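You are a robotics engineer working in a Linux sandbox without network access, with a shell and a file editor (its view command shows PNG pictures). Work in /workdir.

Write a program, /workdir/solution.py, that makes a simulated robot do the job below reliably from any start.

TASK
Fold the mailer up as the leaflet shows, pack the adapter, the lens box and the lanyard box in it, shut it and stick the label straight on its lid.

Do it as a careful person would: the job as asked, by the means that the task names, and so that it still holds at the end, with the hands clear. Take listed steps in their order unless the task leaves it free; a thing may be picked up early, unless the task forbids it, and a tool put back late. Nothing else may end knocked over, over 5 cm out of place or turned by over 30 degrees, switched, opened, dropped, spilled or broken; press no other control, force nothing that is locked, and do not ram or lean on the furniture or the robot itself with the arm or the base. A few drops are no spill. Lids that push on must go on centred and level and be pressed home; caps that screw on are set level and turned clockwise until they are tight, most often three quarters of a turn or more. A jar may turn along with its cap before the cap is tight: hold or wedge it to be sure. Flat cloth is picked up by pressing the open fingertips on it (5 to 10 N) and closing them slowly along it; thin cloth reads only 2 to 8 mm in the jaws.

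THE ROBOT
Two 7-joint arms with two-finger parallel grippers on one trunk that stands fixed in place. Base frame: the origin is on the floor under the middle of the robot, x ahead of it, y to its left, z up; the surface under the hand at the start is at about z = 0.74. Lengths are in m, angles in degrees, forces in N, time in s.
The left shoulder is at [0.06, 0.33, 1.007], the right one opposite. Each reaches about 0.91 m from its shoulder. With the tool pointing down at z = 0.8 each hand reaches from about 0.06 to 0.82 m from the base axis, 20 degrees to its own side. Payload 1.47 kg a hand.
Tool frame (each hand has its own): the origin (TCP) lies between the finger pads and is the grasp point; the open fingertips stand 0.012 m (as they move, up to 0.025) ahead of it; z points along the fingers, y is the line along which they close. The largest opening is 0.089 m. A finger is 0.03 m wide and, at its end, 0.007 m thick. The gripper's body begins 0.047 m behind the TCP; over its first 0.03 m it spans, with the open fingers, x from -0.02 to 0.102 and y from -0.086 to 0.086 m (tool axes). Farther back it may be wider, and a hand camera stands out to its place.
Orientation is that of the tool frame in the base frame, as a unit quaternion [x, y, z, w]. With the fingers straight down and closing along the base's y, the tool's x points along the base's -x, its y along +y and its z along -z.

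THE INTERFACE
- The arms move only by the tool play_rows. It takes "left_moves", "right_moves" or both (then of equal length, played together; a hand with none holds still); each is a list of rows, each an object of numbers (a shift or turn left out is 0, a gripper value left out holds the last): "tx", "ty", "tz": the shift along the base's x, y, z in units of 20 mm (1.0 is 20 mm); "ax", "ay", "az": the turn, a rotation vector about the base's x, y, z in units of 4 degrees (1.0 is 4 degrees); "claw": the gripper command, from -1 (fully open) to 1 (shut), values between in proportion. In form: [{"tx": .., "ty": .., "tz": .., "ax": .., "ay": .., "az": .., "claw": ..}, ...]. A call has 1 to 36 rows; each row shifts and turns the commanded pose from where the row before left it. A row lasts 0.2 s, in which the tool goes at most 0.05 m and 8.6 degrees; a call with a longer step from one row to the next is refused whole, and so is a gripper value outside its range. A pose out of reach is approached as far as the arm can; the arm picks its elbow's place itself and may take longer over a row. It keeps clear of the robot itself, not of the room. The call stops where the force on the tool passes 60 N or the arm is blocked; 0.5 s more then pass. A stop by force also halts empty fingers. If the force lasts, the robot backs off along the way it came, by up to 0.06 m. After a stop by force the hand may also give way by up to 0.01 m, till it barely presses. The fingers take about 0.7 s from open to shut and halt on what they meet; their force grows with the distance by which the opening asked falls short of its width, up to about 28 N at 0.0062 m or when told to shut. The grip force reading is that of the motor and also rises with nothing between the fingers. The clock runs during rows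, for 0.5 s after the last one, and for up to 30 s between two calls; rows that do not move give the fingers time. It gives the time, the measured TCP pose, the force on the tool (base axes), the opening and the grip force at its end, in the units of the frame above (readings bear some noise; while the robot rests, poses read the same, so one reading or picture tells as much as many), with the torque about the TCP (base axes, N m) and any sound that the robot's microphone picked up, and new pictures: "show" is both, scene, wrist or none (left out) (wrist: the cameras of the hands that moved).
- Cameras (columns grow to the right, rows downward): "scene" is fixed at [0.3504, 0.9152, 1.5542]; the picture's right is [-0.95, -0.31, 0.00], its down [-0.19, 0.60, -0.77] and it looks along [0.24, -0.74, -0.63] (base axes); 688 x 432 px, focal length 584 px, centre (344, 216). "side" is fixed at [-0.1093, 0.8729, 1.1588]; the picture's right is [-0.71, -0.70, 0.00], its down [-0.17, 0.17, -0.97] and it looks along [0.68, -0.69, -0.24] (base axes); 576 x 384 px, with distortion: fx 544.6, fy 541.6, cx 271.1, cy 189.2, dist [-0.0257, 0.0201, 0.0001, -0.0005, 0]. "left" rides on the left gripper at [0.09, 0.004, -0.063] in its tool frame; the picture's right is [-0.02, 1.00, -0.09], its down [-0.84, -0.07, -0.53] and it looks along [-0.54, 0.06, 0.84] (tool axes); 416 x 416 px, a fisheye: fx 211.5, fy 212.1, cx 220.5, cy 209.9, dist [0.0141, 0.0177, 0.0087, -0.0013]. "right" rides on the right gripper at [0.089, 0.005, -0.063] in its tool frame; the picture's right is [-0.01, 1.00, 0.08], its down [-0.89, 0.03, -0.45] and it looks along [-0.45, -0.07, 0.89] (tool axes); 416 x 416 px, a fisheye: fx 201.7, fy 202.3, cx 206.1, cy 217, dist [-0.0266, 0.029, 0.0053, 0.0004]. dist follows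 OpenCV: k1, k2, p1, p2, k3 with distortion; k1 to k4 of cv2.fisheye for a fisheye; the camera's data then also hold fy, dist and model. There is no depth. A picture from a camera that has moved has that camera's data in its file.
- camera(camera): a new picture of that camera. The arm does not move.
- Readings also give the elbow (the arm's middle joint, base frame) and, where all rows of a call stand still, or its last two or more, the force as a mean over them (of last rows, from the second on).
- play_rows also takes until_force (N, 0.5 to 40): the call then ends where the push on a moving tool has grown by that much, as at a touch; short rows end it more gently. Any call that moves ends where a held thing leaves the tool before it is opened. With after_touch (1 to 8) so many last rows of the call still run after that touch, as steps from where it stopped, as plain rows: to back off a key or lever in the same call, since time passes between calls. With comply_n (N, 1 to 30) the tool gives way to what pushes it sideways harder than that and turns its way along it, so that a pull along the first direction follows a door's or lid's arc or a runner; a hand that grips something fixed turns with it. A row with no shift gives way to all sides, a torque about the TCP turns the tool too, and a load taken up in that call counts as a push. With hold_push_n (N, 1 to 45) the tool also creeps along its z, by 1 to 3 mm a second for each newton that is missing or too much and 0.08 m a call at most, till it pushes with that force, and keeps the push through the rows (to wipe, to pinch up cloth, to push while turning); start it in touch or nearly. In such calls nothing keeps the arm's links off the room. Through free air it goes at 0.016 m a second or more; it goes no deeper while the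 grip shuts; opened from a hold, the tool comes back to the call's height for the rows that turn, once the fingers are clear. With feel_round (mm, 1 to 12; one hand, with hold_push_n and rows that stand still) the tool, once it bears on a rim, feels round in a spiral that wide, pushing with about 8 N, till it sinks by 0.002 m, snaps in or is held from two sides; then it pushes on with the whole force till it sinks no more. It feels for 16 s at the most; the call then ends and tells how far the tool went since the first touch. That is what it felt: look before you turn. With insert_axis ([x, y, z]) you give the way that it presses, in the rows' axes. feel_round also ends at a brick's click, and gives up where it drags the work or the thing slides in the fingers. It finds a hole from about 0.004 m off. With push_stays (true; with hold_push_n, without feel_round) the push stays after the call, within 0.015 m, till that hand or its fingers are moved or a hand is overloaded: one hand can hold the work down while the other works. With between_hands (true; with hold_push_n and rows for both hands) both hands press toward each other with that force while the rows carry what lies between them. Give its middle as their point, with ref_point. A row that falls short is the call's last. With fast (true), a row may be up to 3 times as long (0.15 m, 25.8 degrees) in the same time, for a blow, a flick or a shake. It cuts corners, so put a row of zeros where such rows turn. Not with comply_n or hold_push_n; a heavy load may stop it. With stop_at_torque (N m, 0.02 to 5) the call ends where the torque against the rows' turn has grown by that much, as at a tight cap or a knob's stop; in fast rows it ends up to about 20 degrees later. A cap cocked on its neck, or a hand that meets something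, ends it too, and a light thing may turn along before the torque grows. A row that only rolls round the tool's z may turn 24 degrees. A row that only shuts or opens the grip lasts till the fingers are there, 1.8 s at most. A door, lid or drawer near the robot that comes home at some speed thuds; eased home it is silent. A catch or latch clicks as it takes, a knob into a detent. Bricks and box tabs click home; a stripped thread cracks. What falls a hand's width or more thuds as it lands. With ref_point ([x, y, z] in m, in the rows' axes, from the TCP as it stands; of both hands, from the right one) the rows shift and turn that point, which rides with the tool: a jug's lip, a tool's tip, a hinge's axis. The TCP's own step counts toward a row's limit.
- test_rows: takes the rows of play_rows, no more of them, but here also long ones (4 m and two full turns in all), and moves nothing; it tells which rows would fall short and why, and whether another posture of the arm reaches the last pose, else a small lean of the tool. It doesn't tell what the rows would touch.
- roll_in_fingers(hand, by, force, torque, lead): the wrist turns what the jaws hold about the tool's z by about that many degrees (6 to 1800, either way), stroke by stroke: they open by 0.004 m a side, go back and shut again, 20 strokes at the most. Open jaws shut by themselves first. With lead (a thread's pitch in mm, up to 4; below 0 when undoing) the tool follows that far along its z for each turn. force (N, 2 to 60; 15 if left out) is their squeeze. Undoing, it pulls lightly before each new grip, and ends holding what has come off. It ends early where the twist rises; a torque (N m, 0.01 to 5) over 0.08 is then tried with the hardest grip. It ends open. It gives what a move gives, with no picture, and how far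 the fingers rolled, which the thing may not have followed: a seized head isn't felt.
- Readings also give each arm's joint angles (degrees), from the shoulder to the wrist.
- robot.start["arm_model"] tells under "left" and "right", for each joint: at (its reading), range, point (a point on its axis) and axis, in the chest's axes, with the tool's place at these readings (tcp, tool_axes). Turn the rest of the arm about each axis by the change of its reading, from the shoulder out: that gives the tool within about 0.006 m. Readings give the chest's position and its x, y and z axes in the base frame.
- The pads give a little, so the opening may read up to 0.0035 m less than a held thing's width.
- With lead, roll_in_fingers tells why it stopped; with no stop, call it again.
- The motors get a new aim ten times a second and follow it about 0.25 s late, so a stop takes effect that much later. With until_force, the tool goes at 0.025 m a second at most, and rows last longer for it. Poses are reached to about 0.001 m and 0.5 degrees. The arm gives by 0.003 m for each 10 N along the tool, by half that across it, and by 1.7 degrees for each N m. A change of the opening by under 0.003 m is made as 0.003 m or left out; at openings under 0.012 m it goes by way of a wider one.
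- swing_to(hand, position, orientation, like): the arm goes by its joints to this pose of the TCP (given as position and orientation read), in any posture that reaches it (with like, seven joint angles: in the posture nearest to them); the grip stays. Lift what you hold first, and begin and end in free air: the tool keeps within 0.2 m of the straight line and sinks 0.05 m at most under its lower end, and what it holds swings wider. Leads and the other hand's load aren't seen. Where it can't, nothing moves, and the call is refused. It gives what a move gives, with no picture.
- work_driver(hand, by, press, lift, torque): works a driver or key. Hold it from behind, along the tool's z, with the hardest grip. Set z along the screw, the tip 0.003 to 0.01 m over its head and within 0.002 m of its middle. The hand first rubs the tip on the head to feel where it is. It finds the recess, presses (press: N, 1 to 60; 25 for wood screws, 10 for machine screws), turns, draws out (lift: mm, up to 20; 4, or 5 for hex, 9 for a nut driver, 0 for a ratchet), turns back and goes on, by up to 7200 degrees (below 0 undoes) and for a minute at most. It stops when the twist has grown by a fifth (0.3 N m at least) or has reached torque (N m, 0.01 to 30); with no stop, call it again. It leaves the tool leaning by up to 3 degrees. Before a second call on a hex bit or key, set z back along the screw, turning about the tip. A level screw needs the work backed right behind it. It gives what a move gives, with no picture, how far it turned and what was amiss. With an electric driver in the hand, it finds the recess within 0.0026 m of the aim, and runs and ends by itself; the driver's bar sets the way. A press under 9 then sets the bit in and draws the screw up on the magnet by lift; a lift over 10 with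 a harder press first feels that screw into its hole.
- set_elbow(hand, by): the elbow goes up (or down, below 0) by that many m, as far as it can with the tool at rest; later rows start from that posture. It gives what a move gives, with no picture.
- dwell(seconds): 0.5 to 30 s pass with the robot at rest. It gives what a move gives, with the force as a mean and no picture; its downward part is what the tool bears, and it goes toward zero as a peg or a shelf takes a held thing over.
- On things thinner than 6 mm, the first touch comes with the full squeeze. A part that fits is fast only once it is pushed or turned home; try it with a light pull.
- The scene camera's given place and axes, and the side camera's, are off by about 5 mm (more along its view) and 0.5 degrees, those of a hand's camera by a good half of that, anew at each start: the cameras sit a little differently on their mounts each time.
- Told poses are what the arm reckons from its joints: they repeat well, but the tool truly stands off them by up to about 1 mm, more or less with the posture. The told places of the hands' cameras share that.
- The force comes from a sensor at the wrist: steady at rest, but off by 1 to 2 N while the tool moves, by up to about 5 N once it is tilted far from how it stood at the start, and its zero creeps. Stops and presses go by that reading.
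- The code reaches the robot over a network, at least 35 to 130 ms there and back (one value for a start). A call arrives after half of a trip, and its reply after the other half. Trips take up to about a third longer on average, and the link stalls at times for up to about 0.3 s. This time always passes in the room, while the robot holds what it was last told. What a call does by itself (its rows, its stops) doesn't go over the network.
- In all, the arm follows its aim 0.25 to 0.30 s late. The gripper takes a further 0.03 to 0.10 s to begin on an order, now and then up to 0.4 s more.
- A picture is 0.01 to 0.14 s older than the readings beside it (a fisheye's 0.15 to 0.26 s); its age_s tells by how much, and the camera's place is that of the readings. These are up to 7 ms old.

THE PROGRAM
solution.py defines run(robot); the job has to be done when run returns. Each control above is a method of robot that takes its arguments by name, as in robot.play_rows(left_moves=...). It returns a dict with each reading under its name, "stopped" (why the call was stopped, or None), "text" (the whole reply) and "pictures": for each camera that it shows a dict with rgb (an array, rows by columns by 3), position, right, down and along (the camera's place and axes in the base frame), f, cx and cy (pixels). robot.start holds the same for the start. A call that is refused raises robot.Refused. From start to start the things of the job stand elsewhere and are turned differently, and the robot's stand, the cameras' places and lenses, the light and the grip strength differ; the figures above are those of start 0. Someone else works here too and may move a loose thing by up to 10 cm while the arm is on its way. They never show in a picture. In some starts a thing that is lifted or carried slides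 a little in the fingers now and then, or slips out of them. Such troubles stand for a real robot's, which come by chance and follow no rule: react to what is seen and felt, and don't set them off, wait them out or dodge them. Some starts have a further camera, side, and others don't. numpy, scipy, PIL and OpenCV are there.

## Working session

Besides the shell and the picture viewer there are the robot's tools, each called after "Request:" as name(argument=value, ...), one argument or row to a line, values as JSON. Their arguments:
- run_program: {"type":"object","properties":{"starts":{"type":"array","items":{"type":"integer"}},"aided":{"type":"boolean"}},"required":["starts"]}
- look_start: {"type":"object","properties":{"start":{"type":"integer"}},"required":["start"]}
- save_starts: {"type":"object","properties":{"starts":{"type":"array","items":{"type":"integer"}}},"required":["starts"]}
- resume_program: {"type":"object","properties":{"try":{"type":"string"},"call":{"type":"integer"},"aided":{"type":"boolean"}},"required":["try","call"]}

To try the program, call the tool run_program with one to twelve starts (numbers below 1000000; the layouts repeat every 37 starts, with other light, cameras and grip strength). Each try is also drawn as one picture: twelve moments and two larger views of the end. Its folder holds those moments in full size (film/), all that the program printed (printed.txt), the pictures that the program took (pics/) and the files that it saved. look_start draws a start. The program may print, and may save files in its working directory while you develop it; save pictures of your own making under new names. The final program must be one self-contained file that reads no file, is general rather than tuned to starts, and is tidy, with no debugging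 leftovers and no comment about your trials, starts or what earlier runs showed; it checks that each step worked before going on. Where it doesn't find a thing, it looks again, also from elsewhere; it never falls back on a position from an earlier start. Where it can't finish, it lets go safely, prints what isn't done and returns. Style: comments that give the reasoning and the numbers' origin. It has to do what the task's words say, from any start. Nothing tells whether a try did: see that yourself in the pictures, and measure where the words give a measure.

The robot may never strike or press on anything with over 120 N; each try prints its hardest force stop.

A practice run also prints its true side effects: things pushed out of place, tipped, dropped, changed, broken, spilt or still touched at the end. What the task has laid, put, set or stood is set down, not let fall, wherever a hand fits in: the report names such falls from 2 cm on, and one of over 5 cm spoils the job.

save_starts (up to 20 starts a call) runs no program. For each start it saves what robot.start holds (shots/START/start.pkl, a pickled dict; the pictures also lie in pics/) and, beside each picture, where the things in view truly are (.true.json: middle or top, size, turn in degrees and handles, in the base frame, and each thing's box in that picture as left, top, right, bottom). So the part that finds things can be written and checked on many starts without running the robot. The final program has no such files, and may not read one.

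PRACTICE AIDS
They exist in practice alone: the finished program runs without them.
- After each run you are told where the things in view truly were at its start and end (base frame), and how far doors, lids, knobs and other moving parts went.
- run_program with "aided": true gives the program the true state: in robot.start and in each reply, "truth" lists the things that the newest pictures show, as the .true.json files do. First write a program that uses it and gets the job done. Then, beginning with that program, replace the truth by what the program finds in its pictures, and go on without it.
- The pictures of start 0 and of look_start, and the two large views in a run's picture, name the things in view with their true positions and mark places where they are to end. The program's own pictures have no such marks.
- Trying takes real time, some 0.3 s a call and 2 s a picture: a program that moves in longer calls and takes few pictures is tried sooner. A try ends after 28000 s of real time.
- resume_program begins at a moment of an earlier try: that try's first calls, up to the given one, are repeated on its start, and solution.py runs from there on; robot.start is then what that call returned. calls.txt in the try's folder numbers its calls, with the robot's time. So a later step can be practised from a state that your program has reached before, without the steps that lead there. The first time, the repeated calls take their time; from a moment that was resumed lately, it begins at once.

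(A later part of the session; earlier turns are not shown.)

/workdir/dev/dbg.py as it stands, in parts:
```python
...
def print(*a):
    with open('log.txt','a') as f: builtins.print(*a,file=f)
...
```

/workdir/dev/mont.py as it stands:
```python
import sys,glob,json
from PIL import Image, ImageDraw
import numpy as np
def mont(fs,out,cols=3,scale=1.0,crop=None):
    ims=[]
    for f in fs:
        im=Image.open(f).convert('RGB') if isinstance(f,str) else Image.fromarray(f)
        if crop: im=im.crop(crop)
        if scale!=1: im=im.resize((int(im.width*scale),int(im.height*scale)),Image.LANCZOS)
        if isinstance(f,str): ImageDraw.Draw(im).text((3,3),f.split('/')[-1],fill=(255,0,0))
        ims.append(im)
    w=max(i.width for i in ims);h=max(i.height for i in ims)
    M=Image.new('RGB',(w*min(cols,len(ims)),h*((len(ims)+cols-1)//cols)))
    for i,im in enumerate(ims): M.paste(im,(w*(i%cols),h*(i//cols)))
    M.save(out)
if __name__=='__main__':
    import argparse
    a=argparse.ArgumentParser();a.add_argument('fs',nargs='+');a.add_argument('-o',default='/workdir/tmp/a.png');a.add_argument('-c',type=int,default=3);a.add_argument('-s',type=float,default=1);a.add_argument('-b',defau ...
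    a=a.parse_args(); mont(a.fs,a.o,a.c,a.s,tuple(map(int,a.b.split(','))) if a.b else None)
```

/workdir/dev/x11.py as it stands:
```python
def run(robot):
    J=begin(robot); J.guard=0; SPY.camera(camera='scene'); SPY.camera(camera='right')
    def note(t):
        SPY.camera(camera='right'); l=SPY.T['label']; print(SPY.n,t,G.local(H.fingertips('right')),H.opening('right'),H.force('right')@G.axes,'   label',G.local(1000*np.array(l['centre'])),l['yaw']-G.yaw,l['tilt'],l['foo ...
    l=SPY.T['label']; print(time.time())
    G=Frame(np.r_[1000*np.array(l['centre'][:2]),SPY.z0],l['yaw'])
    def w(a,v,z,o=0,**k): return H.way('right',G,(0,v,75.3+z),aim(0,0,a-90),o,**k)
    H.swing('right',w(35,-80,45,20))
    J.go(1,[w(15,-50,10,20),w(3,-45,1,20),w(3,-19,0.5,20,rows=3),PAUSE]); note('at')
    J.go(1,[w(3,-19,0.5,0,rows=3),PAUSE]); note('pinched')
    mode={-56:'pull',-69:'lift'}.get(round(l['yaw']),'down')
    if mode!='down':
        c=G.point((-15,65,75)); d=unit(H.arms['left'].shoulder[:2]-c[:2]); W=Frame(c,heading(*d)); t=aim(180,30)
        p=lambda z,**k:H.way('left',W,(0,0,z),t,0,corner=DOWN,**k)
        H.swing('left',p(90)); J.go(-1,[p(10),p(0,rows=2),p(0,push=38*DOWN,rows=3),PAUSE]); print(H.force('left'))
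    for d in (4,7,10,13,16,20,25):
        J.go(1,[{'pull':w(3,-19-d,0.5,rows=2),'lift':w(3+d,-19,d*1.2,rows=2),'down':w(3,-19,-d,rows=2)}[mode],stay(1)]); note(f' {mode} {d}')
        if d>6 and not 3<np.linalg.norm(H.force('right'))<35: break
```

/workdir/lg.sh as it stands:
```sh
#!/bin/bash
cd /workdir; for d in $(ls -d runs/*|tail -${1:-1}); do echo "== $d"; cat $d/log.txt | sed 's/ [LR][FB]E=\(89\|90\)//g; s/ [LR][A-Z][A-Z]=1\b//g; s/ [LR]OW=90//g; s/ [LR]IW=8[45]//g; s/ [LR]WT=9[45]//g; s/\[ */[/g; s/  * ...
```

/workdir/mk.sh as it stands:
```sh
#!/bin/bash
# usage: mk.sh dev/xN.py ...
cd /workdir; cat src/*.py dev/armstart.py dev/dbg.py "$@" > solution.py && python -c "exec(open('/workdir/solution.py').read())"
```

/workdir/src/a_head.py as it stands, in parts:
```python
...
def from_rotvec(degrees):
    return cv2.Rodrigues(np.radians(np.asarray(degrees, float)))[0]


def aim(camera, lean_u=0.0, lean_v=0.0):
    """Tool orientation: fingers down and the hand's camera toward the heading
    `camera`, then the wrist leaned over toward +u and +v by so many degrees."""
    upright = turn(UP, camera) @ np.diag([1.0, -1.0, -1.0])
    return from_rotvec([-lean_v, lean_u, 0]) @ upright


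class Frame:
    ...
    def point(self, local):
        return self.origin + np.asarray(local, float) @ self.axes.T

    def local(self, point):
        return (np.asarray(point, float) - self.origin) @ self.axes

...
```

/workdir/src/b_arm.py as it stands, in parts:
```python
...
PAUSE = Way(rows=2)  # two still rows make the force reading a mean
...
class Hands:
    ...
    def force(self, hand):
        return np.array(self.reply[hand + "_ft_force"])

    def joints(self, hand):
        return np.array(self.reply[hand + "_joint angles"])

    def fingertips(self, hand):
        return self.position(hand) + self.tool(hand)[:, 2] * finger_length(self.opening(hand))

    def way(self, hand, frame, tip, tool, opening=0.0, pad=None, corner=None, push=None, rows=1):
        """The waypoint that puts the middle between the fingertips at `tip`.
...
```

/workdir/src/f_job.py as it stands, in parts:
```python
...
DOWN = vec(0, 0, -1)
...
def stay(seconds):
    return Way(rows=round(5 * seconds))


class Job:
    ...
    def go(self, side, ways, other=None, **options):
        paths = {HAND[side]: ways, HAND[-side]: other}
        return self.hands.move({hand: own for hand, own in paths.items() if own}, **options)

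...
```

Request:
run_program(
  starts=[15,31],
  aided=true,
)

```text
start 15: the program ran to its end; ended at 30 s after 23 calls; force stops 0; side effects: wo label feed is still touched; wo label is still touched; picture: runs/042_start15/film.png
truly, at the start (base frame, m): mailer middle [0.569, 0.14, 0.747], turned -38.0 degrees; adapter middle [0.453, 0.477, 0.763], turned 177.0 degrees; mailer inside top [0.571, 0.143, 0.749], turned -38.0 degrees; lens box middle [0.537, 0.472, 0.761], turned -167.0 degrees; lanyard box middle [0.609, 0.506, 0.759], turned 33.0 degrees; label middle [0.549, -0.177, 0.821], turned -56.0 degrees; mailer right front ear middle [0.611, 0.014, 0.747], turned to -0.0 degrees (shut 90.0, open 0.0); mailer front wall middle [0.523, 0.08, 0.747], turned to 0.0 degrees (shut 90.0, open 0.0); label feeder middle [0.592, -0.147, 0.783], turned -56.0 degrees; picking tray middle [0.54, 0.501, 0.751], turned -84.0 degrees; mailer right outer wall middle [0.666, 0.065, 0.747], turned to -0.0 degrees (shut 90.0, open 0.0); mailer right wall top middle [0.691, 0.045, 0.747], turned to -0.0 degrees (shut 90.0, open 0.0); mailer right inner wall middle [0.716, 0.026, 0.747], turned to -0.0 degrees (shut 90.0, open 0.0); mailer left front ear middle [0.437, 0.149, 0.747], turned to -0.0 degrees (shut 90.0, open 0.0); mailer right back ear middle [0.701, 0.131, 0.747], turned to 0.0 degrees (shut 90.0, open 0.0); mailer back wall middle [0.615, 0.2, 0.747], turned to -0.0 degrees (shut 90.0, open 0.0)
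truly, at the end (base frame, m): mailer middle [0.569, 0.14, 0.747], turned -38.0 degrees; adapter middle [0.453, 0.477, 0.763], turned 177.0 degrees; mailer inside top [0.571, 0.143, 0.749], turned -38.0 degrees; lens box middle [0.537, 0.472, 0.761], turned -167.0 degrees; lanyard box middle [0.609, 0.506, 0.759], turned 33.0 degrees; label middle [0.533, -0.188, 0.822], turned -56.0 degrees; label feeder middle [0.577, -0.159, 0.783], turned -56.0 degrees; mailer right front ear middle [0.611, 0.014, 0.747], turned to -0.0 degrees (shut 90.0, open 0.0); mailer right inner wall middle [0.716, 0.026, 0.747], turned to -0.0 degrees (shut 90.0, open 0.0); mailer right wall top middle [0.691, 0.045, 0.747], turned to -0.0 degrees (shut 90.0, open 0.0); mailer right outer wall middle [0.666, 0.065, 0.747], turned to -0.0 degrees (shut 90.0, open 0.0); mailer front wall middle [0.523, 0.08, 0.747], turned to 0.0 degrees (shut 90.0, open 0.0); mailer right back ear middle [0.701, 0.131, 0.747], turned to 0.0 degrees (shut 90.0, open 0.0); mailer left front ear middle [0.437, 0.149, 0.747], turned to -0.0 degrees (shut 90.0, open 0.0); mailer back wall middle [0.615, 0.2, 0.747], turned to -0.0 degrees (shut 90.0, open 0.0); mailer right lid wing middle [0.741, 0.195, 0.747], turned to 0.0 degrees (shut 90.0, open 0.0)
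truly, parts that move: mailer right front ear turns from 90 (shut) to 0 (open) degrees: -0 at the start, -0 to -0 on the way, -0 at the end; mailer front wall turns from 90 (shut) to 0 (open) degrees: 0 at the start, 0 to 0 on the way, 0 at the end; mailer right outer wall turns from 90 (shut) to 0 (open) degrees: -0 at the start, -0 to -0 on the way, -0 at the end; mailer right wall top turns from 90 (shut) to 0 (open) degrees: -0 at the start, -0 to -0 on the way, -0 at the end; mailer right inner wall turns from 90 (shut) to 0 (open) degrees: -0 at the start, -0 to -0 on the way, -0 at the end; mailer left front ear turns from 90 (shut) to 0 (open) degrees: -0 at the start, -0 to -0 on the way, -0 at the end; mailer right back ear turns from 90 (shut) to 0 (open) degrees: 0 at the start, 0 to 0 on the way, 0 at the end; mailer back wall turns from 90 (shut) to 0 (open) degrees: -0 at the start, -0 to -0 on the way, -0 at the end

start 31: the program ran to its end; ended at 30 s after 23 calls; force stops 0; side effects: wo label feed is still touched; wo label is still touched; picture: runs/042_start31/film.png
truly, at the start (base frame, m): mailer middle [0.469, 0.052, 0.746], turned -90.0 degrees; adapter middle [0.519, 0.421, 0.763], turned -13.0 degrees; mailer inside top [0.473, 0.052, 0.748], turned -90.0 degrees; lens box middle [0.423, 0.389, 0.76], turned 154.0 degrees; lanyard box middle [0.604, 0.48, 0.758], turned 66.0 degrees; label middle [0.527, -0.247, 0.82], turned -69.0 degrees; picking tray middle [0.536, 0.425, 0.75], turned -67.0 degrees; mailer left inner wall middle [0.469, 0.239, 0.746], turned to -0.0 degrees (shut 90.0, open 0.0); mailer right outer wall middle [0.469, -0.07, 0.746], turned to -0.0 degrees (shut 90.0, open 0.0);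 mailer right front ear middle [0.395, -0.058, 0.746], turned to -0.0 degrees (shut 90.0, open 0.0); mailer right wall top middle [0.469, -0.103, 0.746], turned to -0.0 degrees (shut 90.0, open 0.0); mailer right back ear middle [0.543, -0.058, 0.746], turned to 0.0 degrees (shut 90.0, open 0.0); mailer front wall middle [0.394, 0.052, 0.746], turned to 0.0 degrees (shut 90.0, open 0.0); mailer back wall middle [0.545, 0.052, 0.746], turned to -0.0 degrees (shut 90.0, open 0.0); mailer right inner wall middle [0.469, -0.134, 0.746], turned to -0.0 degrees (shut 90.0, open 0.0); mailer left wall top middle [0.469, 0.207, 0.746], turned to -0.0 degrees (shut 90.0, open 0.0)
truly, at the end (base frame, m): mailer middle [0.469, 0.052, 0.746], turned -90.0 degrees; adapter middle [0.519, 0.421, 0.763], turned -13.0 degrees; mailer inside top [0.473, 0.052, 0.748], turned -90.0 degrees; lens box middle [0.423, 0.389, 0.76], turned 154.0 degrees; lanyard box middle [0.604, 0.48, 0.758], turned 66.0 degrees; label middle [0.53, -0.247, 0.842], turned -70.0 degrees; label feeder middle [0.572, -0.232, 0.792], turned -70.0 degrees; mailer right inner wall middle [0.469, -0.134, 0.746], turned to -0.0 degrees (shut 90.0, open 0.0); mailer right wall top middle [0.469, -0.103, 0.746], turned to -0.0 degrees (shut 90.0, open 0.0); mailer right back ear middle [0.543, -0.058, 0.746], turned to 0.0 degrees (shut 90.0, open 0.0); mailer right lid wing middle [0.618, -0.051, 0.746], turned to 0.0 degrees (shut 90.0, open 0.0); mailer right outer wall middle [0.469, -0.07, 0.746], turned to -0.0 degrees (shut 90.0, open 0.0); mailer right front ear middle [0.395, -0.058, 0.746], turned to -0.0 degrees (shut 90.0, open 0.0); mailer back wall middle [0.545, 0.052, 0.746], turned to -0.0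 degrees (shut 90.0, open 0.0); mailer lid middle [0.619, 0.052, 0.746], turned to -0.0 degrees (shut 90.0, open 0.0); mailer tuck flap middle [0.689, 0.052, 0.746], turned to -0.0 degrees (shut 90.0, open 0.0)
truly, parts that move: mailer left inner wall turns from 90 (shut) to 0 (open) degrees: -0 at the start, -0 to -0 on the way, -0 at the end; mailer right outer wall turns from 90 (shut) to 0 (open) degrees: -0 at the start, -0 to -0 on the way, -0 at the end; mailer right front ear turns from 90 (shut) to 0 (open) degrees: -0 at the start, -0 to -0 on the way, -0 at the end; mailer right wall top turns from 90 (shut) to 0 (open) degrees: -0 at the start, -0 to -0 on the way, -0 at the end; mailer right back ear turns from 90 (shut) to 0 (open) degrees: 0 at the start, 0 to 0 on the way, 0 at the end; mailer front wall turns from 90 (shut) to 0 (open) degrees: 0 at the start, 0 to 0 on the way, 0 at the end; mailer back wall turns from 90 (shut) to 0 (open) degrees: -0 at the start, -0 to -0 on the way, -0 at the end; mailer right inner wall turns from 90 (shut) to 0 (open) degrees: -0 at the start, -0 to -0 on the way, -0 at the end
```

```bash
cd /workdir && ./lg.sh 2
```

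```text
== runs/042_start15
1799074563.7835546
5 at [0. -19.2 75.7] 19.900000000000002 [2.2 -2.2 1. ] label [0. 0. 75.] 0.0 0 [0.821, 0.822] [0.592, -0.147, 0.783]
7 pinched [0.1 -19.8 76. ] 0.4 [2.8 -3.9 1.8] label [0. 0. 76.] 0.0 0 [0.821, 0.823] [0.592, -0.147, 0.783]
 [9] STOP stopped in row 9 (left hand): the arm was blocked
[-1.8 0.8 3. ]
11 pull 4 [0.8 -19.9 76.2] 0.4 [1.8 3.1 1.2] label [0.8 -0.6 76. ] 0.0 0 [0.821, 0.823] [0.592, -0.148, 0.783]
13 pull 7 [1.1 -22.3 76.2] 0.4 [3.2 4.5 1.2] label [0.5 -2.8 76. ] 0.0 0 [0.821, 0.823] [0.591, -0.15, 0.783]
15 pull 10 [0.7 -25.6 76. ] 0.4 [2.5 4. 1.3] label [0.5 -6.4 76. ] 0.0 0 [0.821, 0.823] [0.588, -0.151, 0.783]
17 pull 13 [0.7 -27.9 76.1] 0.4 [2.3 4.3 1.1] label [0.2 -8.6 76. ] 0.0 0 [0.821, 0.823] [0.586, -0.153, 0.783]
19 pull 16 [0.7 -30.4 76.2] 0.4 [3.2 5.1 1. ] label [0.5 -10. 76. ] 0.0 0 [0.821, 0.823] [0.584, -0.154, 0.783]
21 pull 20 [0.6 -34.6 76.1] 0.4 [2. 4.3 1.3] label [0.8 -15. 76. ] 0.0 0 [0.821, 0.823] [0.581, -0.156, 0.783]
23 pull 25 [0.6 -39.7 76.2] 0.4 [2.8 5.2 1.3] label [0.2 -19.4 76. ] 0.0 0 [0.821, 0.823] [0.577, -0.159, 0.783]
== runs/042_start31
1799074564.8066936
5 at [0.4 -18.9 76.2] 20.1 [1.2 -0.2 0.2] label [0. 0. 75.] 0.0 0 [0.82, 0.821] [0.577, -0.228, 0.782]
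7 pinched [0.4 -19.6 76.2] 0.3 [1.2 -0.4 0.5] label [0. 0. 76.] 0.0 0 [0.82, 0.822] [0.577, -0.228, 0.782]
 [9] STOP stopped in row 9 (left hand): the arm was blocked
[-0.5 0.5 2.3]
11 lift 4 [0.2 -19.8 76.8] 0.3 [-0.1 -3. -7.3] label [0. 0. 77.] 0.0 0 [0.82, 0.824] [0.577, -0.229, 0.782]
13 lift 7 [0.4 -18.2 80.1] 0.3 [1.3 2.8 -13.4] label [0.7 1.9 80. ] 0.0 1 [0.822, 0.828] [0.577, -0.228, 0.784]
15 lift 10 [0.5 -17.9 83.5] 0.7 [1.5 2.8 -13.7] label [0.7 1.9 83. ] 0.0 3 [0.824, 0.832] [0.576, -0.229, 0.785]
17 lift 13 [0.2 -17.7 86.8] 0.7 [1.7 3.2 -14. ] label [-0.2 2.2 86. ] -1.0 4 [0.826, 0.836] [0.576, -0.229, 0.786]
19 lift 16 [0.6 -17.9 90.4] 0.7 [2.8 3.4 -14.5] label [0.7 1.9 88. ] -1.0 5 [0.827, 0.84] [0.575, -0.23, 0.788]
21 lift 20 [0.6 -17.5 94.9] 0.7 [3.6 4.5 -15.1] label [0.7 1.9 92. ] -1.0 7 [0.83, 0.845] [0.573, -0.231, 0.789]
23 lift 25 [1. -17.2 100.2] 0.7 [3. 4.6 -15.9] label [1.1 2.8 97. ] -1.0 10 [0.833, 0.851] [0.572, -0.232, 0.792]
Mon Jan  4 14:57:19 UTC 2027
```

```bash
cd /workdir && python - <<'E'
s=open('dev/x11.py').read()
s=s.replace("J.go(-1,[p(10),p(0,rows=2),p(0,push=38*DOWN,rows=3),PAUSE]); print(H.force('left'))","J.go(-1,[p(30),p(1,rows=3),PAUSE]); print(W.local(H.fingertips('left')),H.joints('left')); J.go(-1,[stay(3)],hold_push_n=44,push_stays=True); print(H.force('left'))").replace("t=aim(180,30)","t=aim(180,17)").replace("G.point((-15,65,75))","G.point((-25,50,75))")
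s=s.replace("(4,7,10,13,16,20,25)","(5,10,15,20,25,35,45,60)")
open('dev/x11.py','w').write(s)
E
./mk.sh dev/aid.py dev/x11.py
```

```text
(no output)
```

Request:
run_program(
  starts=[15,31],
  aided=true,
)

```text
start 15: the program ran to its end; ended at 35 s after 26 calls; force stops 0; side effects: wo label feed is still touched; wo label is still touched; picture: runs/043_start15/film.png
truly, at the start (base frame, m): mailer middle [0.569, 0.14, 0.747], turned -38.0 degrees; adapter middle [0.453, 0.477, 0.763], turned 177.0 degrees; mailer inside top [0.571, 0.143, 0.749], turned -38.0 degrees; lens box middle [0.537, 0.472, 0.761], turned -167.0 degrees; lanyard box middle [0.609, 0.506, 0.759], turned 33.0 degrees; label middle [0.549, -0.177, 0.821], turned -56.0 degrees; mailer right front ear middle [0.611, 0.014, 0.747], turned to -0.0 degrees (shut 90.0, open 0.0); mailer front wall middle [0.523, 0.08, 0.747], turned to 0.0 degrees (shut 90.0, open 0.0); label feeder middle [0.592, -0.147, 0.783], turned -56.0 degrees; picking tray middle [0.54, 0.501, 0.751], turned -84.0 degrees; mailer right outer wall middle [0.666, 0.065, 0.747], turned to -0.0 degrees (shut 90.0, open 0.0); mailer right wall top middle [0.691, 0.045, 0.747], turned to -0.0 degrees (shut 90.0, open 0.0); mailer right inner wall middle [0.716, 0.026, 0.747], turned to -0.0 degrees (shut 90.0, open 0.0); mailer left front ear middle [0.437, 0.149, 0.747], turned to -0.0 degrees (shut 90.0, open 0.0); mailer right back ear middle [0.701, 0.131, 0.747], turned to 0.0 degrees (shut 90.0, open 0.0); mailer back wall middle [0.615, 0.2, 0.747], turned to -0.0 degrees (shut 90.0, open 0.0)
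truly, at the end (base frame, m): mailer middle [0.569, 0.14, 0.747], turned -38.0 degrees; adapter middle [0.453, 0.477, 0.763], turned 177.0 degrees; mailer inside top [0.571, 0.143, 0.749], turned -38.0 degrees; lens box middle [0.537, 0.472, 0.761], turned -167.0 degrees; lanyard box middle [0.609, 0.506, 0.759], turned 33.0 degrees; label middle [0.516, -0.212, 0.821], turned -76.0 degrees; label feeder middle [0.59, -0.175, 0.783], turned -73.0 degrees; mailer right front ear middle [0.611, 0.014, 0.747], turned to -0.0 degrees (shut 90.0, open 0.0); mailer right inner wall middle [0.716, 0.026, 0.747], turned to -0.0 degrees (shut 90.0, open 0.0); mailer right wall top middle [0.691, 0.045, 0.747], turned to -0.0 degrees (shut 90.0, open 0.0); mailer right outer wall middle [0.666, 0.065, 0.747], turned to -0.0 degrees (shut 90.0, open 0.0); mailer front wall middle [0.523, 0.08, 0.747], turned to 0.0 degrees (shut 90.0, open 0.0); mailer right back ear middle [0.701, 0.131, 0.747], turned to 0.0 degrees (shut 90.0, open 0.0); mailer left front ear middle [0.437, 0.149, 0.747], turned to -0.0 degrees (shut 90.0, open 0.0); mailer back wall middle [0.615, 0.2, 0.747], turned to -0.0 degrees (shut 90.0, open 0.0); mailer right lid wing middle [0.741, 0.195, 0.747], turned to 0.0 degrees (shut 90.0, open 0.0)
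truly, parts that move: mailer right front ear turns from 90 (shut) to 0 (open) degrees: -0 at the start, -0 to -0 on the way, -0 at the end; mailer front wall turns from 90 (shut) to 0 (open) degrees: 0 at the start, 0 to 0 on the way, 0 at the end; mailer right outer wall turns from 90 (shut) to 0 (open) degrees: -0 at the start, -0 to -0 on the way, -0 at the end; mailer right wall top turns from 90 (shut) to 0 (open) degrees: -0 at the start, -0 to -0 on the way, -0 at the end; mailer right inner wall turns from 90 (shut) to 0 (open) degrees: -0 at the start, -0 to -0 on the way, -0 at the end; mailer left front ear turns from 90 (shut) to 0 (open) degrees: -0 at the start, -0 to -0 on the way, -0 at the end; mailer right back ear turns from 90 (shut) to 0 (open) degrees: 0 at the start, 0 to 0 on the way, 0 at the end; mailer back wall turns from 90 (shut) to 0 (open) degrees: -0 at the start, -0 to -0 on the way, -0 at the end

start 31: the program ran to its end; ended at 27 s after 18 calls; force stops 0; side effects: wo label feed is still touched; wo label is still touched; picture: runs/043_start31/film.png
truly, at the start (base frame, m): mailer middle [0.469, 0.052, 0.746], turned -90.0 degrees; adapter middle [0.519, 0.421, 0.763], turned -13.0 degrees; mailer inside top [0.473, 0.052, 0.748], turned -90.0 degrees; lens box middle [0.423, 0.389, 0.76], turned 154.0 degrees; lanyard box middle [0.604, 0.48, 0.758], turned 66.0 degrees; label middle [0.527, -0.247, 0.82], turned -69.0 degrees; picking tray middle [0.536, 0.425, 0.75], turned -67.0 degrees; mailer left inner wall middle [0.469, 0.239, 0.746], turned to -0.0 degrees (shut 90.0, open 0.0); mailer right outer wall middle [0.469, -0.07, 0.746], turned to -0.0 degrees (shut 90.0, open 0.0);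 mailer right front ear middle [0.395, -0.058, 0.746], turned to -0.0 degrees (shut 90.0, open 0.0); mailer right wall top middle [0.469, -0.103, 0.746], turned to -0.0 degrees (shut 90.0, open 0.0); mailer right back ear middle [0.543, -0.058, 0.746], turned to 0.0 degrees (shut 90.0, open 0.0); mailer front wall middle [0.394, 0.052, 0.746], turned to 0.0 degrees (shut 90.0, open 0.0); mailer back wall middle [0.545, 0.052, 0.746], turned to -0.0 degrees (shut 90.0, open 0.0); mailer right inner wall middle [0.469, -0.134, 0.746], turned to -0.0 degrees (shut 90.0, open 0.0); mailer left wall top middle [0.469, 0.207, 0.746], turned to -0.0 degrees (shut 90.0, open 0.0)
truly, at the end (base frame, m): mailer middle [0.469, 0.052, 0.746], turned -90.0 degrees; adapter middle [0.519, 0.421, 0.763], turned -13.0 degrees; mailer inside top [0.473, 0.052, 0.748], turned -90.0 degrees; lens box middle [0.423, 0.389, 0.76], turned 154.0 degrees; lanyard box middle [0.604, 0.48, 0.758], turned 66.0 degrees; label middle [0.53, -0.248, 0.843], turned -71.0 degrees; label feeder middle [0.579, -0.235, 0.782], turned -72.0 degrees; mailer right inner wall middle [0.469, -0.134, 0.746], turned to -0.0 degrees (shut 90.0, open 0.0); mailer right wall top middle [0.469, -0.103, 0.746], turned to -0.0 degrees (shut 90.0, open 0.0); mailer right back ear middle [0.543, -0.058, 0.746], turned to 0.0 degrees (shut 90.0, open 0.0); mailer right lid wing middle [0.618, -0.051, 0.746], turned to 0.0 degrees (shut 90.0, open 0.0); mailer right outer wall middle [0.469, -0.07, 0.746], turned to -0.0 degrees (shut 90.0, open 0.0); mailer right front ear middle [0.395, -0.058, 0.746], turned to -0.0 degrees (shut 90.0, open 0.0); mailer back wall middle [0.545, 0.052, 0.746], turned to -0.0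 degrees (shut 90.0, open 0.0); mailer lid middle [0.619, 0.052, 0.746], turned to -0.0 degrees (shut 90.0, open 0.0); mailer tuck flap middle [0.689, 0.052, 0.746], turned to -0.0 degrees (shut 90.0, open 0.0)
truly, parts that move: mailer left inner wall turns from 90 (shut) to 0 (open) degrees: -0 at the start, -0 to -0 on the way, -0 at the end; mailer right outer wall turns from 90 (shut) to 0 (open) degrees: -0 at the start, -0 to -0 on the way, -0 at the end; mailer right front ear turns from 90 (shut) to 0 (open) degrees: -0 at the start, -0 to -0 on the way, -0 at the end; mailer right wall top turns from 90 (shut) to 0 (open) degrees: -0 at the start, -0 to -0 on the way, -0 at the end; mailer right back ear turns from 90 (shut) to 0 (open) degrees: 0 at the start, 0 to 0 on the way, 0 at the end; mailer front wall turns from 90 (shut) to 0 (open) degrees: 0 at the start, 0 to 0 on the way, 0 at the end; mailer back wall turns from 90 (shut) to 0 (open) degrees: -0 at the start, -0 to -0 on the way, -0 at the end; mailer right inner wall turns from 90 (shut) to 0 (open) degrees: -0 at the start, -0 to -0 on the way, -0 at the end
```

```bash
cd /workdir && ./lg.sh 2
```

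```text
== runs/043_start15
1799074765.9697294
5 at [0. -19.2 75.7] 19.900000000000002 [2.2 -2.2 1. ] label [0. 0. 75.] 0.0 0 [0.821, 0.822] [0.592, -0.147, 0.783]
7 pinched [0.1 -19.8 76. ] 0.4 [2.8 -3.9 1.8] label [0. 0. 76.] 0.0 0 [0.821, 0.823] [0.592, -0.147, 0.783]
[-14.6 -0.4 5.2] [40.6 40.2 1.3 84.9 -1.3 38.2 0.6]
[-15.6 14.3 39.5]
12 pull 5 [6.7 -20.3 76.1] 0.4 [11.6 7.6 1.1] label [8. -0.6 76. ] -3.0 0 [0.821, 0.823] [0.598, -0.157, 0.783]
14 pull 10 [5.2 -24.3 76.3] 0.4 [10.1 9.7 1. ] label [8. -4.2 76. ] -6.0 0 [0.821, 0.823] [0.597, -0.161, 0.783]
16 pull 15 [3.8 -27.2 76. ] 0.4 [9.9 13.4 0.3] label [7.7 -6.4 76. ] -8.0 0 [0.821, 0.823] [0.595, -0.164, 0.783]
18 pull 20 [2.5 -30.6 76.3] 0.4 [9.2 17. -1. ] label [6.9 -9.5 76. ] -10.0 0 [0.821, 0.823] [0.593, -0.167, 0.783]
20 pull 25 [0.9 -34.2 76.5] 0.8 [8.6 19.7 -1.8] label [6.9 -13.1 76. ] -12.0 0 [0.821, 0.823] [0.591, -0.169, 0.783]
22 pull 35 [-1.6 -42.9 76.4] 0.4 [5.4 22.8 -2.1] label [5.2 -19.2 76. ] -15.0 0 [0.821, 0.823] [0.586, -0.175, 0.783]
24 pull 45 [-3.5 -53.4 78.1] 0.8 [2.7 19.2 -3.7] label [5.4 -24.2 77. ] -17.0 0 [0.821, 0.825] [0.583, -0.18, 0.783]
26 pull 60 [0.4 -79.5 76.1] 0.4 [2.2 -2.1 1.1] label [11.4 -47.5 75. ] -20.0 1 [0.82, 0.822] [0.59, -0.175, 0.783]
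== runs/043_start31
1799074766.722883
5 at [-0.1 -19.2 76.1] 20.1 [1.2 0.4 0. ] label [0. 0. 75.] 0.0 0 [0.82, 0.821] [0.577, -0.228, 0.782]
7 pinched [0.5 -19.5 75.8] 0.3 [2.6 -2.4 0.3] label [0. 0. 76.] 0.0 0 [0.82, 0.822] [0.577, -0.228, 0.782]
[-14. 0.4 5.2] [45.7 50.4 1.7 67.4 -2. 45.3 1.2]
[-19.6 21.4 37.7]
12 lift 5 [3.6 -18.1 76.9] 0.3 [8.5 6.5 -12.7] label [3.9 1.7 77. ] -1.0 0 [0.82, 0.824] [0.579, -0.231, 0.782]
14 lift 10 [3.7 -17.3 80.7] 2.0 [10.7 13.3 -19.9] label [2.9 2.1 80. ] -1.0 0 [0.82, 0.829] [0.579, -0.232, 0.782]
16 lift 15 [3.7 -18.7 83.7] 2.7 [11.2 9.9 -22.2] label [3.9 1.7 83. ] -3.0 1 [0.821, 0.835] [0.579, -0.235, 0.782]
18 lift 20 [0.3 -19.3 99.5] 0.3 [1.5 0.2 0.1] label [2. 2.4 98. ] -2.0 3 [0.837, 0.848] [0.579, -0.235, 0.782]
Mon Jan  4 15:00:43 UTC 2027
```

```bash
cd /workdir; python - <<'E'
s=open('dev/x11.py').read()
s=s[:s.index("    J.go(1,[w(15,-50,10,20)")]+'''    J.go(1,[w(15,-50,10,20),w(3,-45,1,20),w(3,-9,0.5,20,rows=3),PAUSE]); note('at')
    J.go(1,[w(3,-9,0.5,0,rows=3),PAUSE]); note('pinched'); f0=H.force('right')
    for d in (8,14,20,26,32,38,44):
        J.go(1,[w(3,-9,0.5,push=d*DOWN,rows=2),PAUSE]); note(f' down {d}')
        if np.linalg.norm(H.force('right')-f0)<3: break
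    J.go(1,[w(3,-9,1,rows=3),PAUSE]); note('back')
    J.go(1,[w(3,-14,5,rows=3),PAUSE]); note('lift')
'''
open('dev/x11.py','w').write(s)
E
./mk.sh dev/aid.py dev/x11.py
```

```text
(no output)
```

Request:
run_program(
  starts=[31],
  aided=true,
)

```text
start 31: the program ran to its end; ended at 22 s after 25 calls; force stops 0; side effects: wo label is still touched; picture: runs/044_start31/film.png
truly, at the start (base frame, m): mailer middle [0.469, 0.052, 0.746], turned -90.0 degrees; adapter middle [0.519, 0.421, 0.763], turned -13.0 degrees; mailer inside top [0.473, 0.052, 0.748], turned -90.0 degrees; lens box middle [0.423, 0.389, 0.76], turned 154.0 degrees; lanyard box middle [0.604, 0.48, 0.758], turned 66.0 degrees; label middle [0.527, -0.247, 0.82], turned -69.0 degrees; picking tray middle [0.536, 0.425, 0.75], turned -67.0 degrees; mailer left inner wall middle [0.469, 0.239, 0.746], turned to -0.0 degrees (shut 90.0, open 0.0); mailer right outer wall middle [0.469, -0.07, 0.746], turned to -0.0 degrees (shut 90.0, open 0.0); mailer right front ear middle [0.395, -0.058, 0.746], turned to -0.0 degrees (shut 90.0, open 0.0); mailer right wall top middle [0.469, -0.103, 0.746], turned to -0.0 degrees (shut 90.0, open 0.0); mailer right back ear middle [0.543, -0.058, 0.746], turned to 0.0 degrees (shut 90.0, open 0.0); mailer front wall middle [0.394, 0.052, 0.746], turned to 0.0 degrees (shut 90.0, open 0.0); mailer back wall middle [0.545, 0.052, 0.746], turned to -0.0 degrees (shut 90.0, open 0.0); mailer right inner wall middle [0.469, -0.134, 0.746], turned to -0.0 degrees (shut 90.0, open 0.0); mailer left wall top middle [0.469, 0.207, 0.746], turned to -0.0 degrees (shut 90.0, open 0.0)
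truly, at the end (base frame, m): mailer middle [0.469, 0.052, 0.746], turned -90.0 degrees; adapter middle [0.519, 0.421, 0.763], turned -13.0 degrees; mailer inside top [0.473, 0.052, 0.748], turned -90.0 degrees; lens box middle [0.423, 0.389, 0.76], turned 154.0 degrees; lanyard box middle [0.604, 0.48, 0.758], turned 66.0 degrees; label middle [0.523, -0.247, 0.821], turned -70.0 degrees; label feeder middle [0.573, -0.229, 0.782], turned -70.0 degrees; mailer right inner wall middle [0.469, -0.134, 0.746], turned to -0.0 degrees (shut 90.0, open 0.0); mailer right wall top middle [0.469, -0.103, 0.746], turned to -0.0 degrees (shut 90.0, open 0.0); mailer right outer wall middle [0.469, -0.07, 0.746], turned to -0.0 degrees (shut 90.0, open 0.0); mailer right back ear middle [0.543, -0.058, 0.746], turned to 0.0 degrees (shut 90.0, open 0.0); mailer right front ear middle [0.395, -0.058, 0.746], turned to -0.0 degrees (shut 90.0, open 0.0); mailer right lid wing middle [0.618, -0.051, 0.746], turned to 0.0 degrees (shut 90.0, open 0.0); picking tray middle [0.536, 0.425, 0.75], turned -67.0 degrees; mailer back wall middle [0.545, 0.052, 0.746], turned to -0.0 degrees (shut 90.0, open 0.0); mailer front wall middle [0.394, 0.052, 0.746], turned to 0.0 degrees (shut 90.0, open 0.0)
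truly, parts that move: mailer left inner wall turns from 90 (shut) to 0 (open) degrees: -0 at the start, -0 to -0 on the way, -0 at the end; mailer right outer wall turns from 90 (shut) to 0 (open) degrees: -0 at the start, -0 to -0 on the way, -0 at the end; mailer right front ear turns from 90 (shut) to 0 (open) degrees: -0 at the start, -0 to -0 on the way, -0 at the end; mailer right wall top turns from 90 (shut) to 0 (open) degrees: -0 at the start, -0 to -0 on the way, -0 at the end; mailer right back ear turns from 90 (shut) to 0 (open) degrees: 0 at the start, 0 to 0 on the way, 0 at the end; mailer front wall turns from 90 (shut) to 0 (open) degrees: 0 at the start, 0 to 0 on the way, 0 at the end; mailer back wall turns from 90 (shut) to 0 (open) degrees: -0 at the start, -0 to -0 on the way, -0 at the end; mailer right inner wall turns from 90 (shut) to 0 (open) degrees: -0 at the start, -0 to -0 on the way, -0 at the end
```

```bash
cd /workdir && ./lg.sh
```

```text
== runs/044_start31
1799074914.217724
5 at [0.1 -8.8 76.1] 20.1 [1.1 -0.2 0. ] label [0. 0. 75.] 0.0 0 [0.82, 0.821] [0.577, -0.228, 0.782]
7 pinched [0.7 -9.4 75.6] 0.3 [0.8 0.2 0.7] label [0. 0. 76.] 0.0 0 [0.82, 0.822] [0.577, -0.228, 0.782]
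9 down 8 [0.5 -9.4 75.4] 0.3 [1. 0.1 5.3] label [0. 0. 76.] 0.0 0 [0.82, 0.822] [0.577, -0.228, 0.782]
11 down 14 [0.4 -9.5 75.4] 0.3 [1.3 0. 10.7] label [0. 0. 76.] 0.0 0 [0.82, 0.821] [0.577, -0.228, 0.782]
13 down 20 [0.3 -9.7 75.4] 0.3 [1.8 -1.3 16.5] label [0. 0. 76.] 0.0 0 [0.82, 0.821] [0.577, -0.228, 0.782]
15 down 26 [0.5 -9.8 75.4] 0.3 [1.8 -1.1 20.2] label [0. 0. 76.] 0.0 0 [0.82, 0.821] [0.577, -0.228, 0.782]
17 down 32 [0.5 -10. 75.3] 0.3 [1.9 -0.4 25.8] label [0. 0. 75.] 0.0 0 [0.82, 0.821] [0.577, -0.228, 0.782]
19 down 38 [0.3 -10.2 75.4] 0.3 [2.6 0.4 30.5] label [0. 0. 75.] 0.0 0 [0.82, 0.821] [0.577, -0.228, 0.782]
21 down 44 [0.3 -10.3 75.4] 0.3 [2. 0.2 34.9] label [0. 0. 75.] 0.0 0 [0.82, 0.821] [0.577, -0.228, 0.782]
23 back [0.5 -10.1 75.2] 0.3 [3.4 -1.3 0.2] label [0. 0. 76.] 0.0 0 [0.82, 0.822] [0.577, -0.228, 0.782]
25 lift [-0.5 -13.9 75.3] 0.3 [2.7 5.1 -9.6] label [-1.4 -3.7 76. ] -1.0 0 [0.82, 0.822] [0.573, -0.229, 0.782]
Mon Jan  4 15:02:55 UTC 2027
```

```bash
cd /workdir && python - <<'E'
s=open('dev/x11.py').read()
s=s[:s.index("    for d in (8,14")]+'''    for v in (-25,-40,-55,-70,-85,-9):
        J.go(1,[w(3,v,0.5),PAUSE],stride=8); note(f' draw {v}')
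    def tw(r,z=0.5,v=-9,**k): return H.way('right',G,(0,v,75.3+z),from_rotvec(r)@aim(0,0,-87),0,**k)
    for r in ((0,8,0),(0,-8,0),(0,0,0)):
        J.go(1,[tw(r,rows=3),PAUSE]); note(f' roll {r}'); print(H.reply['right_ft_torque']@G.axes*1000)
    for d in (12,20,30):
        J.go(1,[w(3,-9-d,0.5),w(3,-9,0.5),PAUSE],fast=True); note(f' tug {d}')
    for d in (12,20,30):
        J.go(1,[w(3,-9,d),w(3,-9,0.5),PAUSE],fast=True); note(f' tug up {d}')
    J.go(1,[w(3,-14,5,rows=3),PAUSE]); note('lift')
'''
s=s.replace("SPY.T['label feeder']['centre'])","G.local(1000*np.array(SPY.T['label feeder']['centre']))-(0,53,37))")
open('dev/x11.py','w').write(s)
E
./mk.sh dev/aid.py dev/x11.py
```

```text
(no output)
```

Request:
run_program(
  starts=[0],
  aided=true,
)

```text
start 0: the program ran to its end; ended at 33 s after 40 calls; force stops 1, the hardest at 60 N; side effects: wo label feed is still touched; wo label is still touched; picture: runs/045_start0/film.png
truly, at the start (base frame, m): mailer middle [0.585, -0.047, 0.741], turned -89.0 degrees; adapter middle [0.747, 0.438, 0.756], turned 23.0 degrees; mailer inside top [0.589, -0.047, 0.743], turned -89.0 degrees; lens box middle [0.664, 0.383, 0.754], turned 123.0 degrees; lanyard box middle [0.58, 0.317, 0.752], turned 15.0 degrees; label middle [0.601, -0.356, 0.815], turned -122.0 degrees; mailer front wall middle [0.509, -0.048, 0.741], turned to 0.0 degrees (shut 90.0, open 0.0); mailer right outer wall middle [0.586, -0.169, 0.741], turned to -0.0 degrees (shut 90.0, open 0.0); mailer right front ear middle [0.512, -0.158, 0.741], turned to -0.0 degrees (shut 90.0, open 0.0); mailer back wall middle [0.66, -0.045, 0.741], turned to -0.0 degrees (shut 90.0, open 0.0); mailer right wall top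 middle [0.587, -0.201, 0.741], turned to -0.0 degrees (shut 90.0, open 0.0); mailer right back ear middle [0.66, -0.155, 0.741], turned to 0.0 degrees (shut 90.0, open 0.0); mailer right inner wall middle [0.587, -0.233, 0.741], turned to -0.0 degrees (shut 90.0, open 0.0); mailer left front ear middle [0.509, 0.062, 0.741], turned to -0.0 degrees (shut 90.0, open 0.0); mailer left outer wall middle [0.583, 0.076, 0.741], turned to -0.0 degrees (shut 90.0, open 0.0); mailer lid middle [0.734, -0.044, 0.741], turned to -0.0 degrees (shut 90.0, open 0.0)
truly, at the end (base frame, m): mailer middle [0.585, -0.047, 0.741], turned -89.0 degrees; adapter middle [0.747, 0.438, 0.756], turned 23.0 degrees; mailer inside top [0.589, -0.047, 0.743], turned -89.0 degrees; lens box middle [0.664, 0.383, 0.754], turned 123.0 degrees; lanyard box middle [0.58, 0.317, 0.752], turned 15.0 degrees; label middle [0.587, -0.344, 0.822], turned -121.0 degrees; label feeder middle [0.63, -0.37, 0.781], turned -121.0 degrees; mailer right inner wall middle [0.587, -0.233, 0.741], turned to -0.0 degrees (shut 90.0, open 0.0); mailer right wall top middle [0.587, -0.201, 0.741], turned to -0.0 degrees (shut 90.0, open 0.0); mailer right outer wall middle [0.586, -0.169, 0.741], turned to -0.0 degrees (shut 90.0, open 0.0); mailer right front ear middle [0.512, -0.158, 0.741], turned to -0.0 degrees (shut 90.0, open 0.0); mailer right back ear middle [0.66, -0.155, 0.741], turned to 0.0 degrees (shut 90.0, open 0.0); mailer right lid wing middle [0.735, -0.147, 0.741], turned to 0.0 degrees (shut 90.0, open 0.0); mailer front wall middle [0.509, -0.048, 0.741], turned to 0.0 degrees (shut 90.0, open 0.0); mailer back wall middle [0.66, -0.045, 0.741], turned to -0.0 degrees (shut 90.0, open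 0.0); mailer lid middle [0.734, -0.044, 0.741], turned to -0.0 degrees (shut 90.0, open 0.0)
truly, parts that move: mailer front wall turns from 90 (shut) to 0 (open) degrees: 0 at the start, 0 to 0 on the way, 0 at the end; mailer right outer wall turns from 90 (shut) to 0 (open) degrees: -0 at the start, -0 to -0 on the way, -0 at the end; mailer right front ear turns from 90 (shut) to 0 (open) degrees: -0 at the start, -0 to -0 on the way, -0 at the end; mailer back wall turns from 90 (shut) to 0 (open) degrees: -0 at the start, -0 to -0 on the way, -0 at the end; mailer right wall top turns from 90 (shut) to 0 (open) degrees: -0 at the start, -0 to -0 on the way, -0 at the end; mailer right back ear turns from 90 (shut) to 0 (open) degrees: 0 at the start, 0 to 0 on the way, 0 at the end; mailer right inner wall turns from 90 (shut) to 0 (open) degrees: -0 at the start, -0 to -0 on the way, -0 at the end; mailer left front ear turns from 90 (shut) to 0 (open) degrees: -0 at the start, -0 to -0 on the way, -0 at the end
```

```bash
cd /workdir && ./lg.sh
```

```text
== runs/045_start0
1799075018.9922402
5 at [0.4 -8.7 75.7] 20.0 [0.2 -0.6 -0.5] label [0. 0. 75.] 0.0 0 [0.815, 0.816] [-0.1 -0. -0. ]
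7 pinched [0.4 -9.5 75.2] 0.3 [0.6 -0.9 -0.4] label [0. 0. 76.] 0.0 0 [0.815, 0.817] [-0.1 -0. -0. ]
9 draw -25 [1.5 -16.8 75. ] 0.3 [-1.7 14. -0.1] label [0.6 -6.7 76. ] 1.0 0 [0.815, 0.817] [-0.3 -7.2 -0. ]
11 draw -40 [2.5 -33.8 75.5] 0.3 [-0.2 11.8 -0.4] label [1.3 -22.8 76. ] 2.0 0 [0.815, 0.817] [-0.2 -22.5 -0. ]
13 draw -55 [3.1 -47. 75.6] 0.3 [0.1 14.2 -0.3] label [1.5 -34.5 76. ] 3.0 0 [0.815, 0.817] [-0.8 -34.7 -0. ]
15 draw -70 [3.5 -62.4 75.5] 0.3 [0.8 14.2 -0.6] label [1.9 -48.3 76. ] 4.0 0 [0.815, 0.817] [-1.8 -48.2 -0. ]
17 draw -85 [3.1 -77.3 75.7] 0.3 [1.3 13.8 -0.3] label [0.9 -61.9 76. ] 5.0 0 [0.815, 0.817] [-3.6 -62.3 -0. ]
 [18] STOP stopped in row 9 (right hand): the force on the tool passed its limit at 60 N (the readings are from after the stop)
19 draw -9 [-9.7 -51.1 75.4] 0.3 [1.5 4.1 -12.1] label [-10.1 -40.5 76. ] 0.0 0 [0.815, 0.817] [-10.2 -40.5 -0. ]
21 roll (0, 8, 0) [-23.5 -29.6 87.7] 4.0 [-13.8 -33.6 16.6] label [-23.1 -21.5 88. ] -8.0 6 [0.823, 0.832] [-16.4 -26.7 6. ]
[281.9 -696.4 140. ]
 [22] STOP stopped in row 3 (right hand): the held thing left the tool
24 roll (0, -8, 0) [-0.2 -15.5 77.2] 6.4 [8.5 -16.3 3.6] label [-4.7 -17.1 79. ] 4.0 4 [0.816, 0.822] [-6.1 -16.7 4. ]
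[155.9 958.2 150. ]
26 roll (0, 0, 0) [2.9 -15.7 74.2] 4.5 [10.5 -16.7 0.5] label [-1.1 -17.2 76. ] 3.0 0 [0.815, 0.817] [-4.8 -17.1 1. ]
[72.1 563.9 -190. ]
28 tug 12 [2.3 -15.4 75. ] 4.0 [8.5 -15.2 -0.1] label [-1.6 -16.3 77. ] 3.0 1 [0.816, 0.817] [-4.8 -17.1 1. ]
30 tug 20 [-0.4 -17.4 77. ] 4.0 [7.5 -19.6 3.2] label [-4.1 -17.9 78. ] 1.0 2 [0.817, 0.82] [-5.4 -19.8 2. ]
32 tug 30 [-0.4 -21.2 77.8] 4.0 [12. -29. 8.5] label [-3.2 -23.2 80. ] 1.0 2 [0.818, 0.821] [-3.6 -24.6 3. ]
34 tug up 12 [-0.5 -20.3 77.5] 4.0 [11.3 -27.6 8.3] label [-2.9 -21.8 79. ] 1.0 2 [0.818, 0.821] [-4.1 -23.7 2. ]
36 tug up 20 [0.3 -19.6 77.5] 4.0 [13. -29.1 9.4] label [-2. -21.3 79. ] 1.0 2 [0.818, 0.82] [-3. -21.8 2. ]
38 tug up 30 [0.3 -18.2 78.7] 4.0 [11.5 -25.5 6.8] label [-1.7 -19.9 80. ] 1.0 3 [0.818, 0.822] [-3. -21.8 3. ]
40 lift [-0.1 -17.2 80.4] 4.0 [6.1 -11.2 -3.2] label [-2.8 -18.2 82. ] 1.0 4 [0.82, 0.824] [-3.5 -21. 4. ]
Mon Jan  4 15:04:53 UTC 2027
```

```bash
cd /workdir; ls runs/045_start0/pics/*right.png | wc -l; python dev/mont.py $(ls runs/045_start0/pics/*right.png | sed -n '4p;9p;10p;11p;12p;13p') -c 3 -s 1.2
```

```text
20
```

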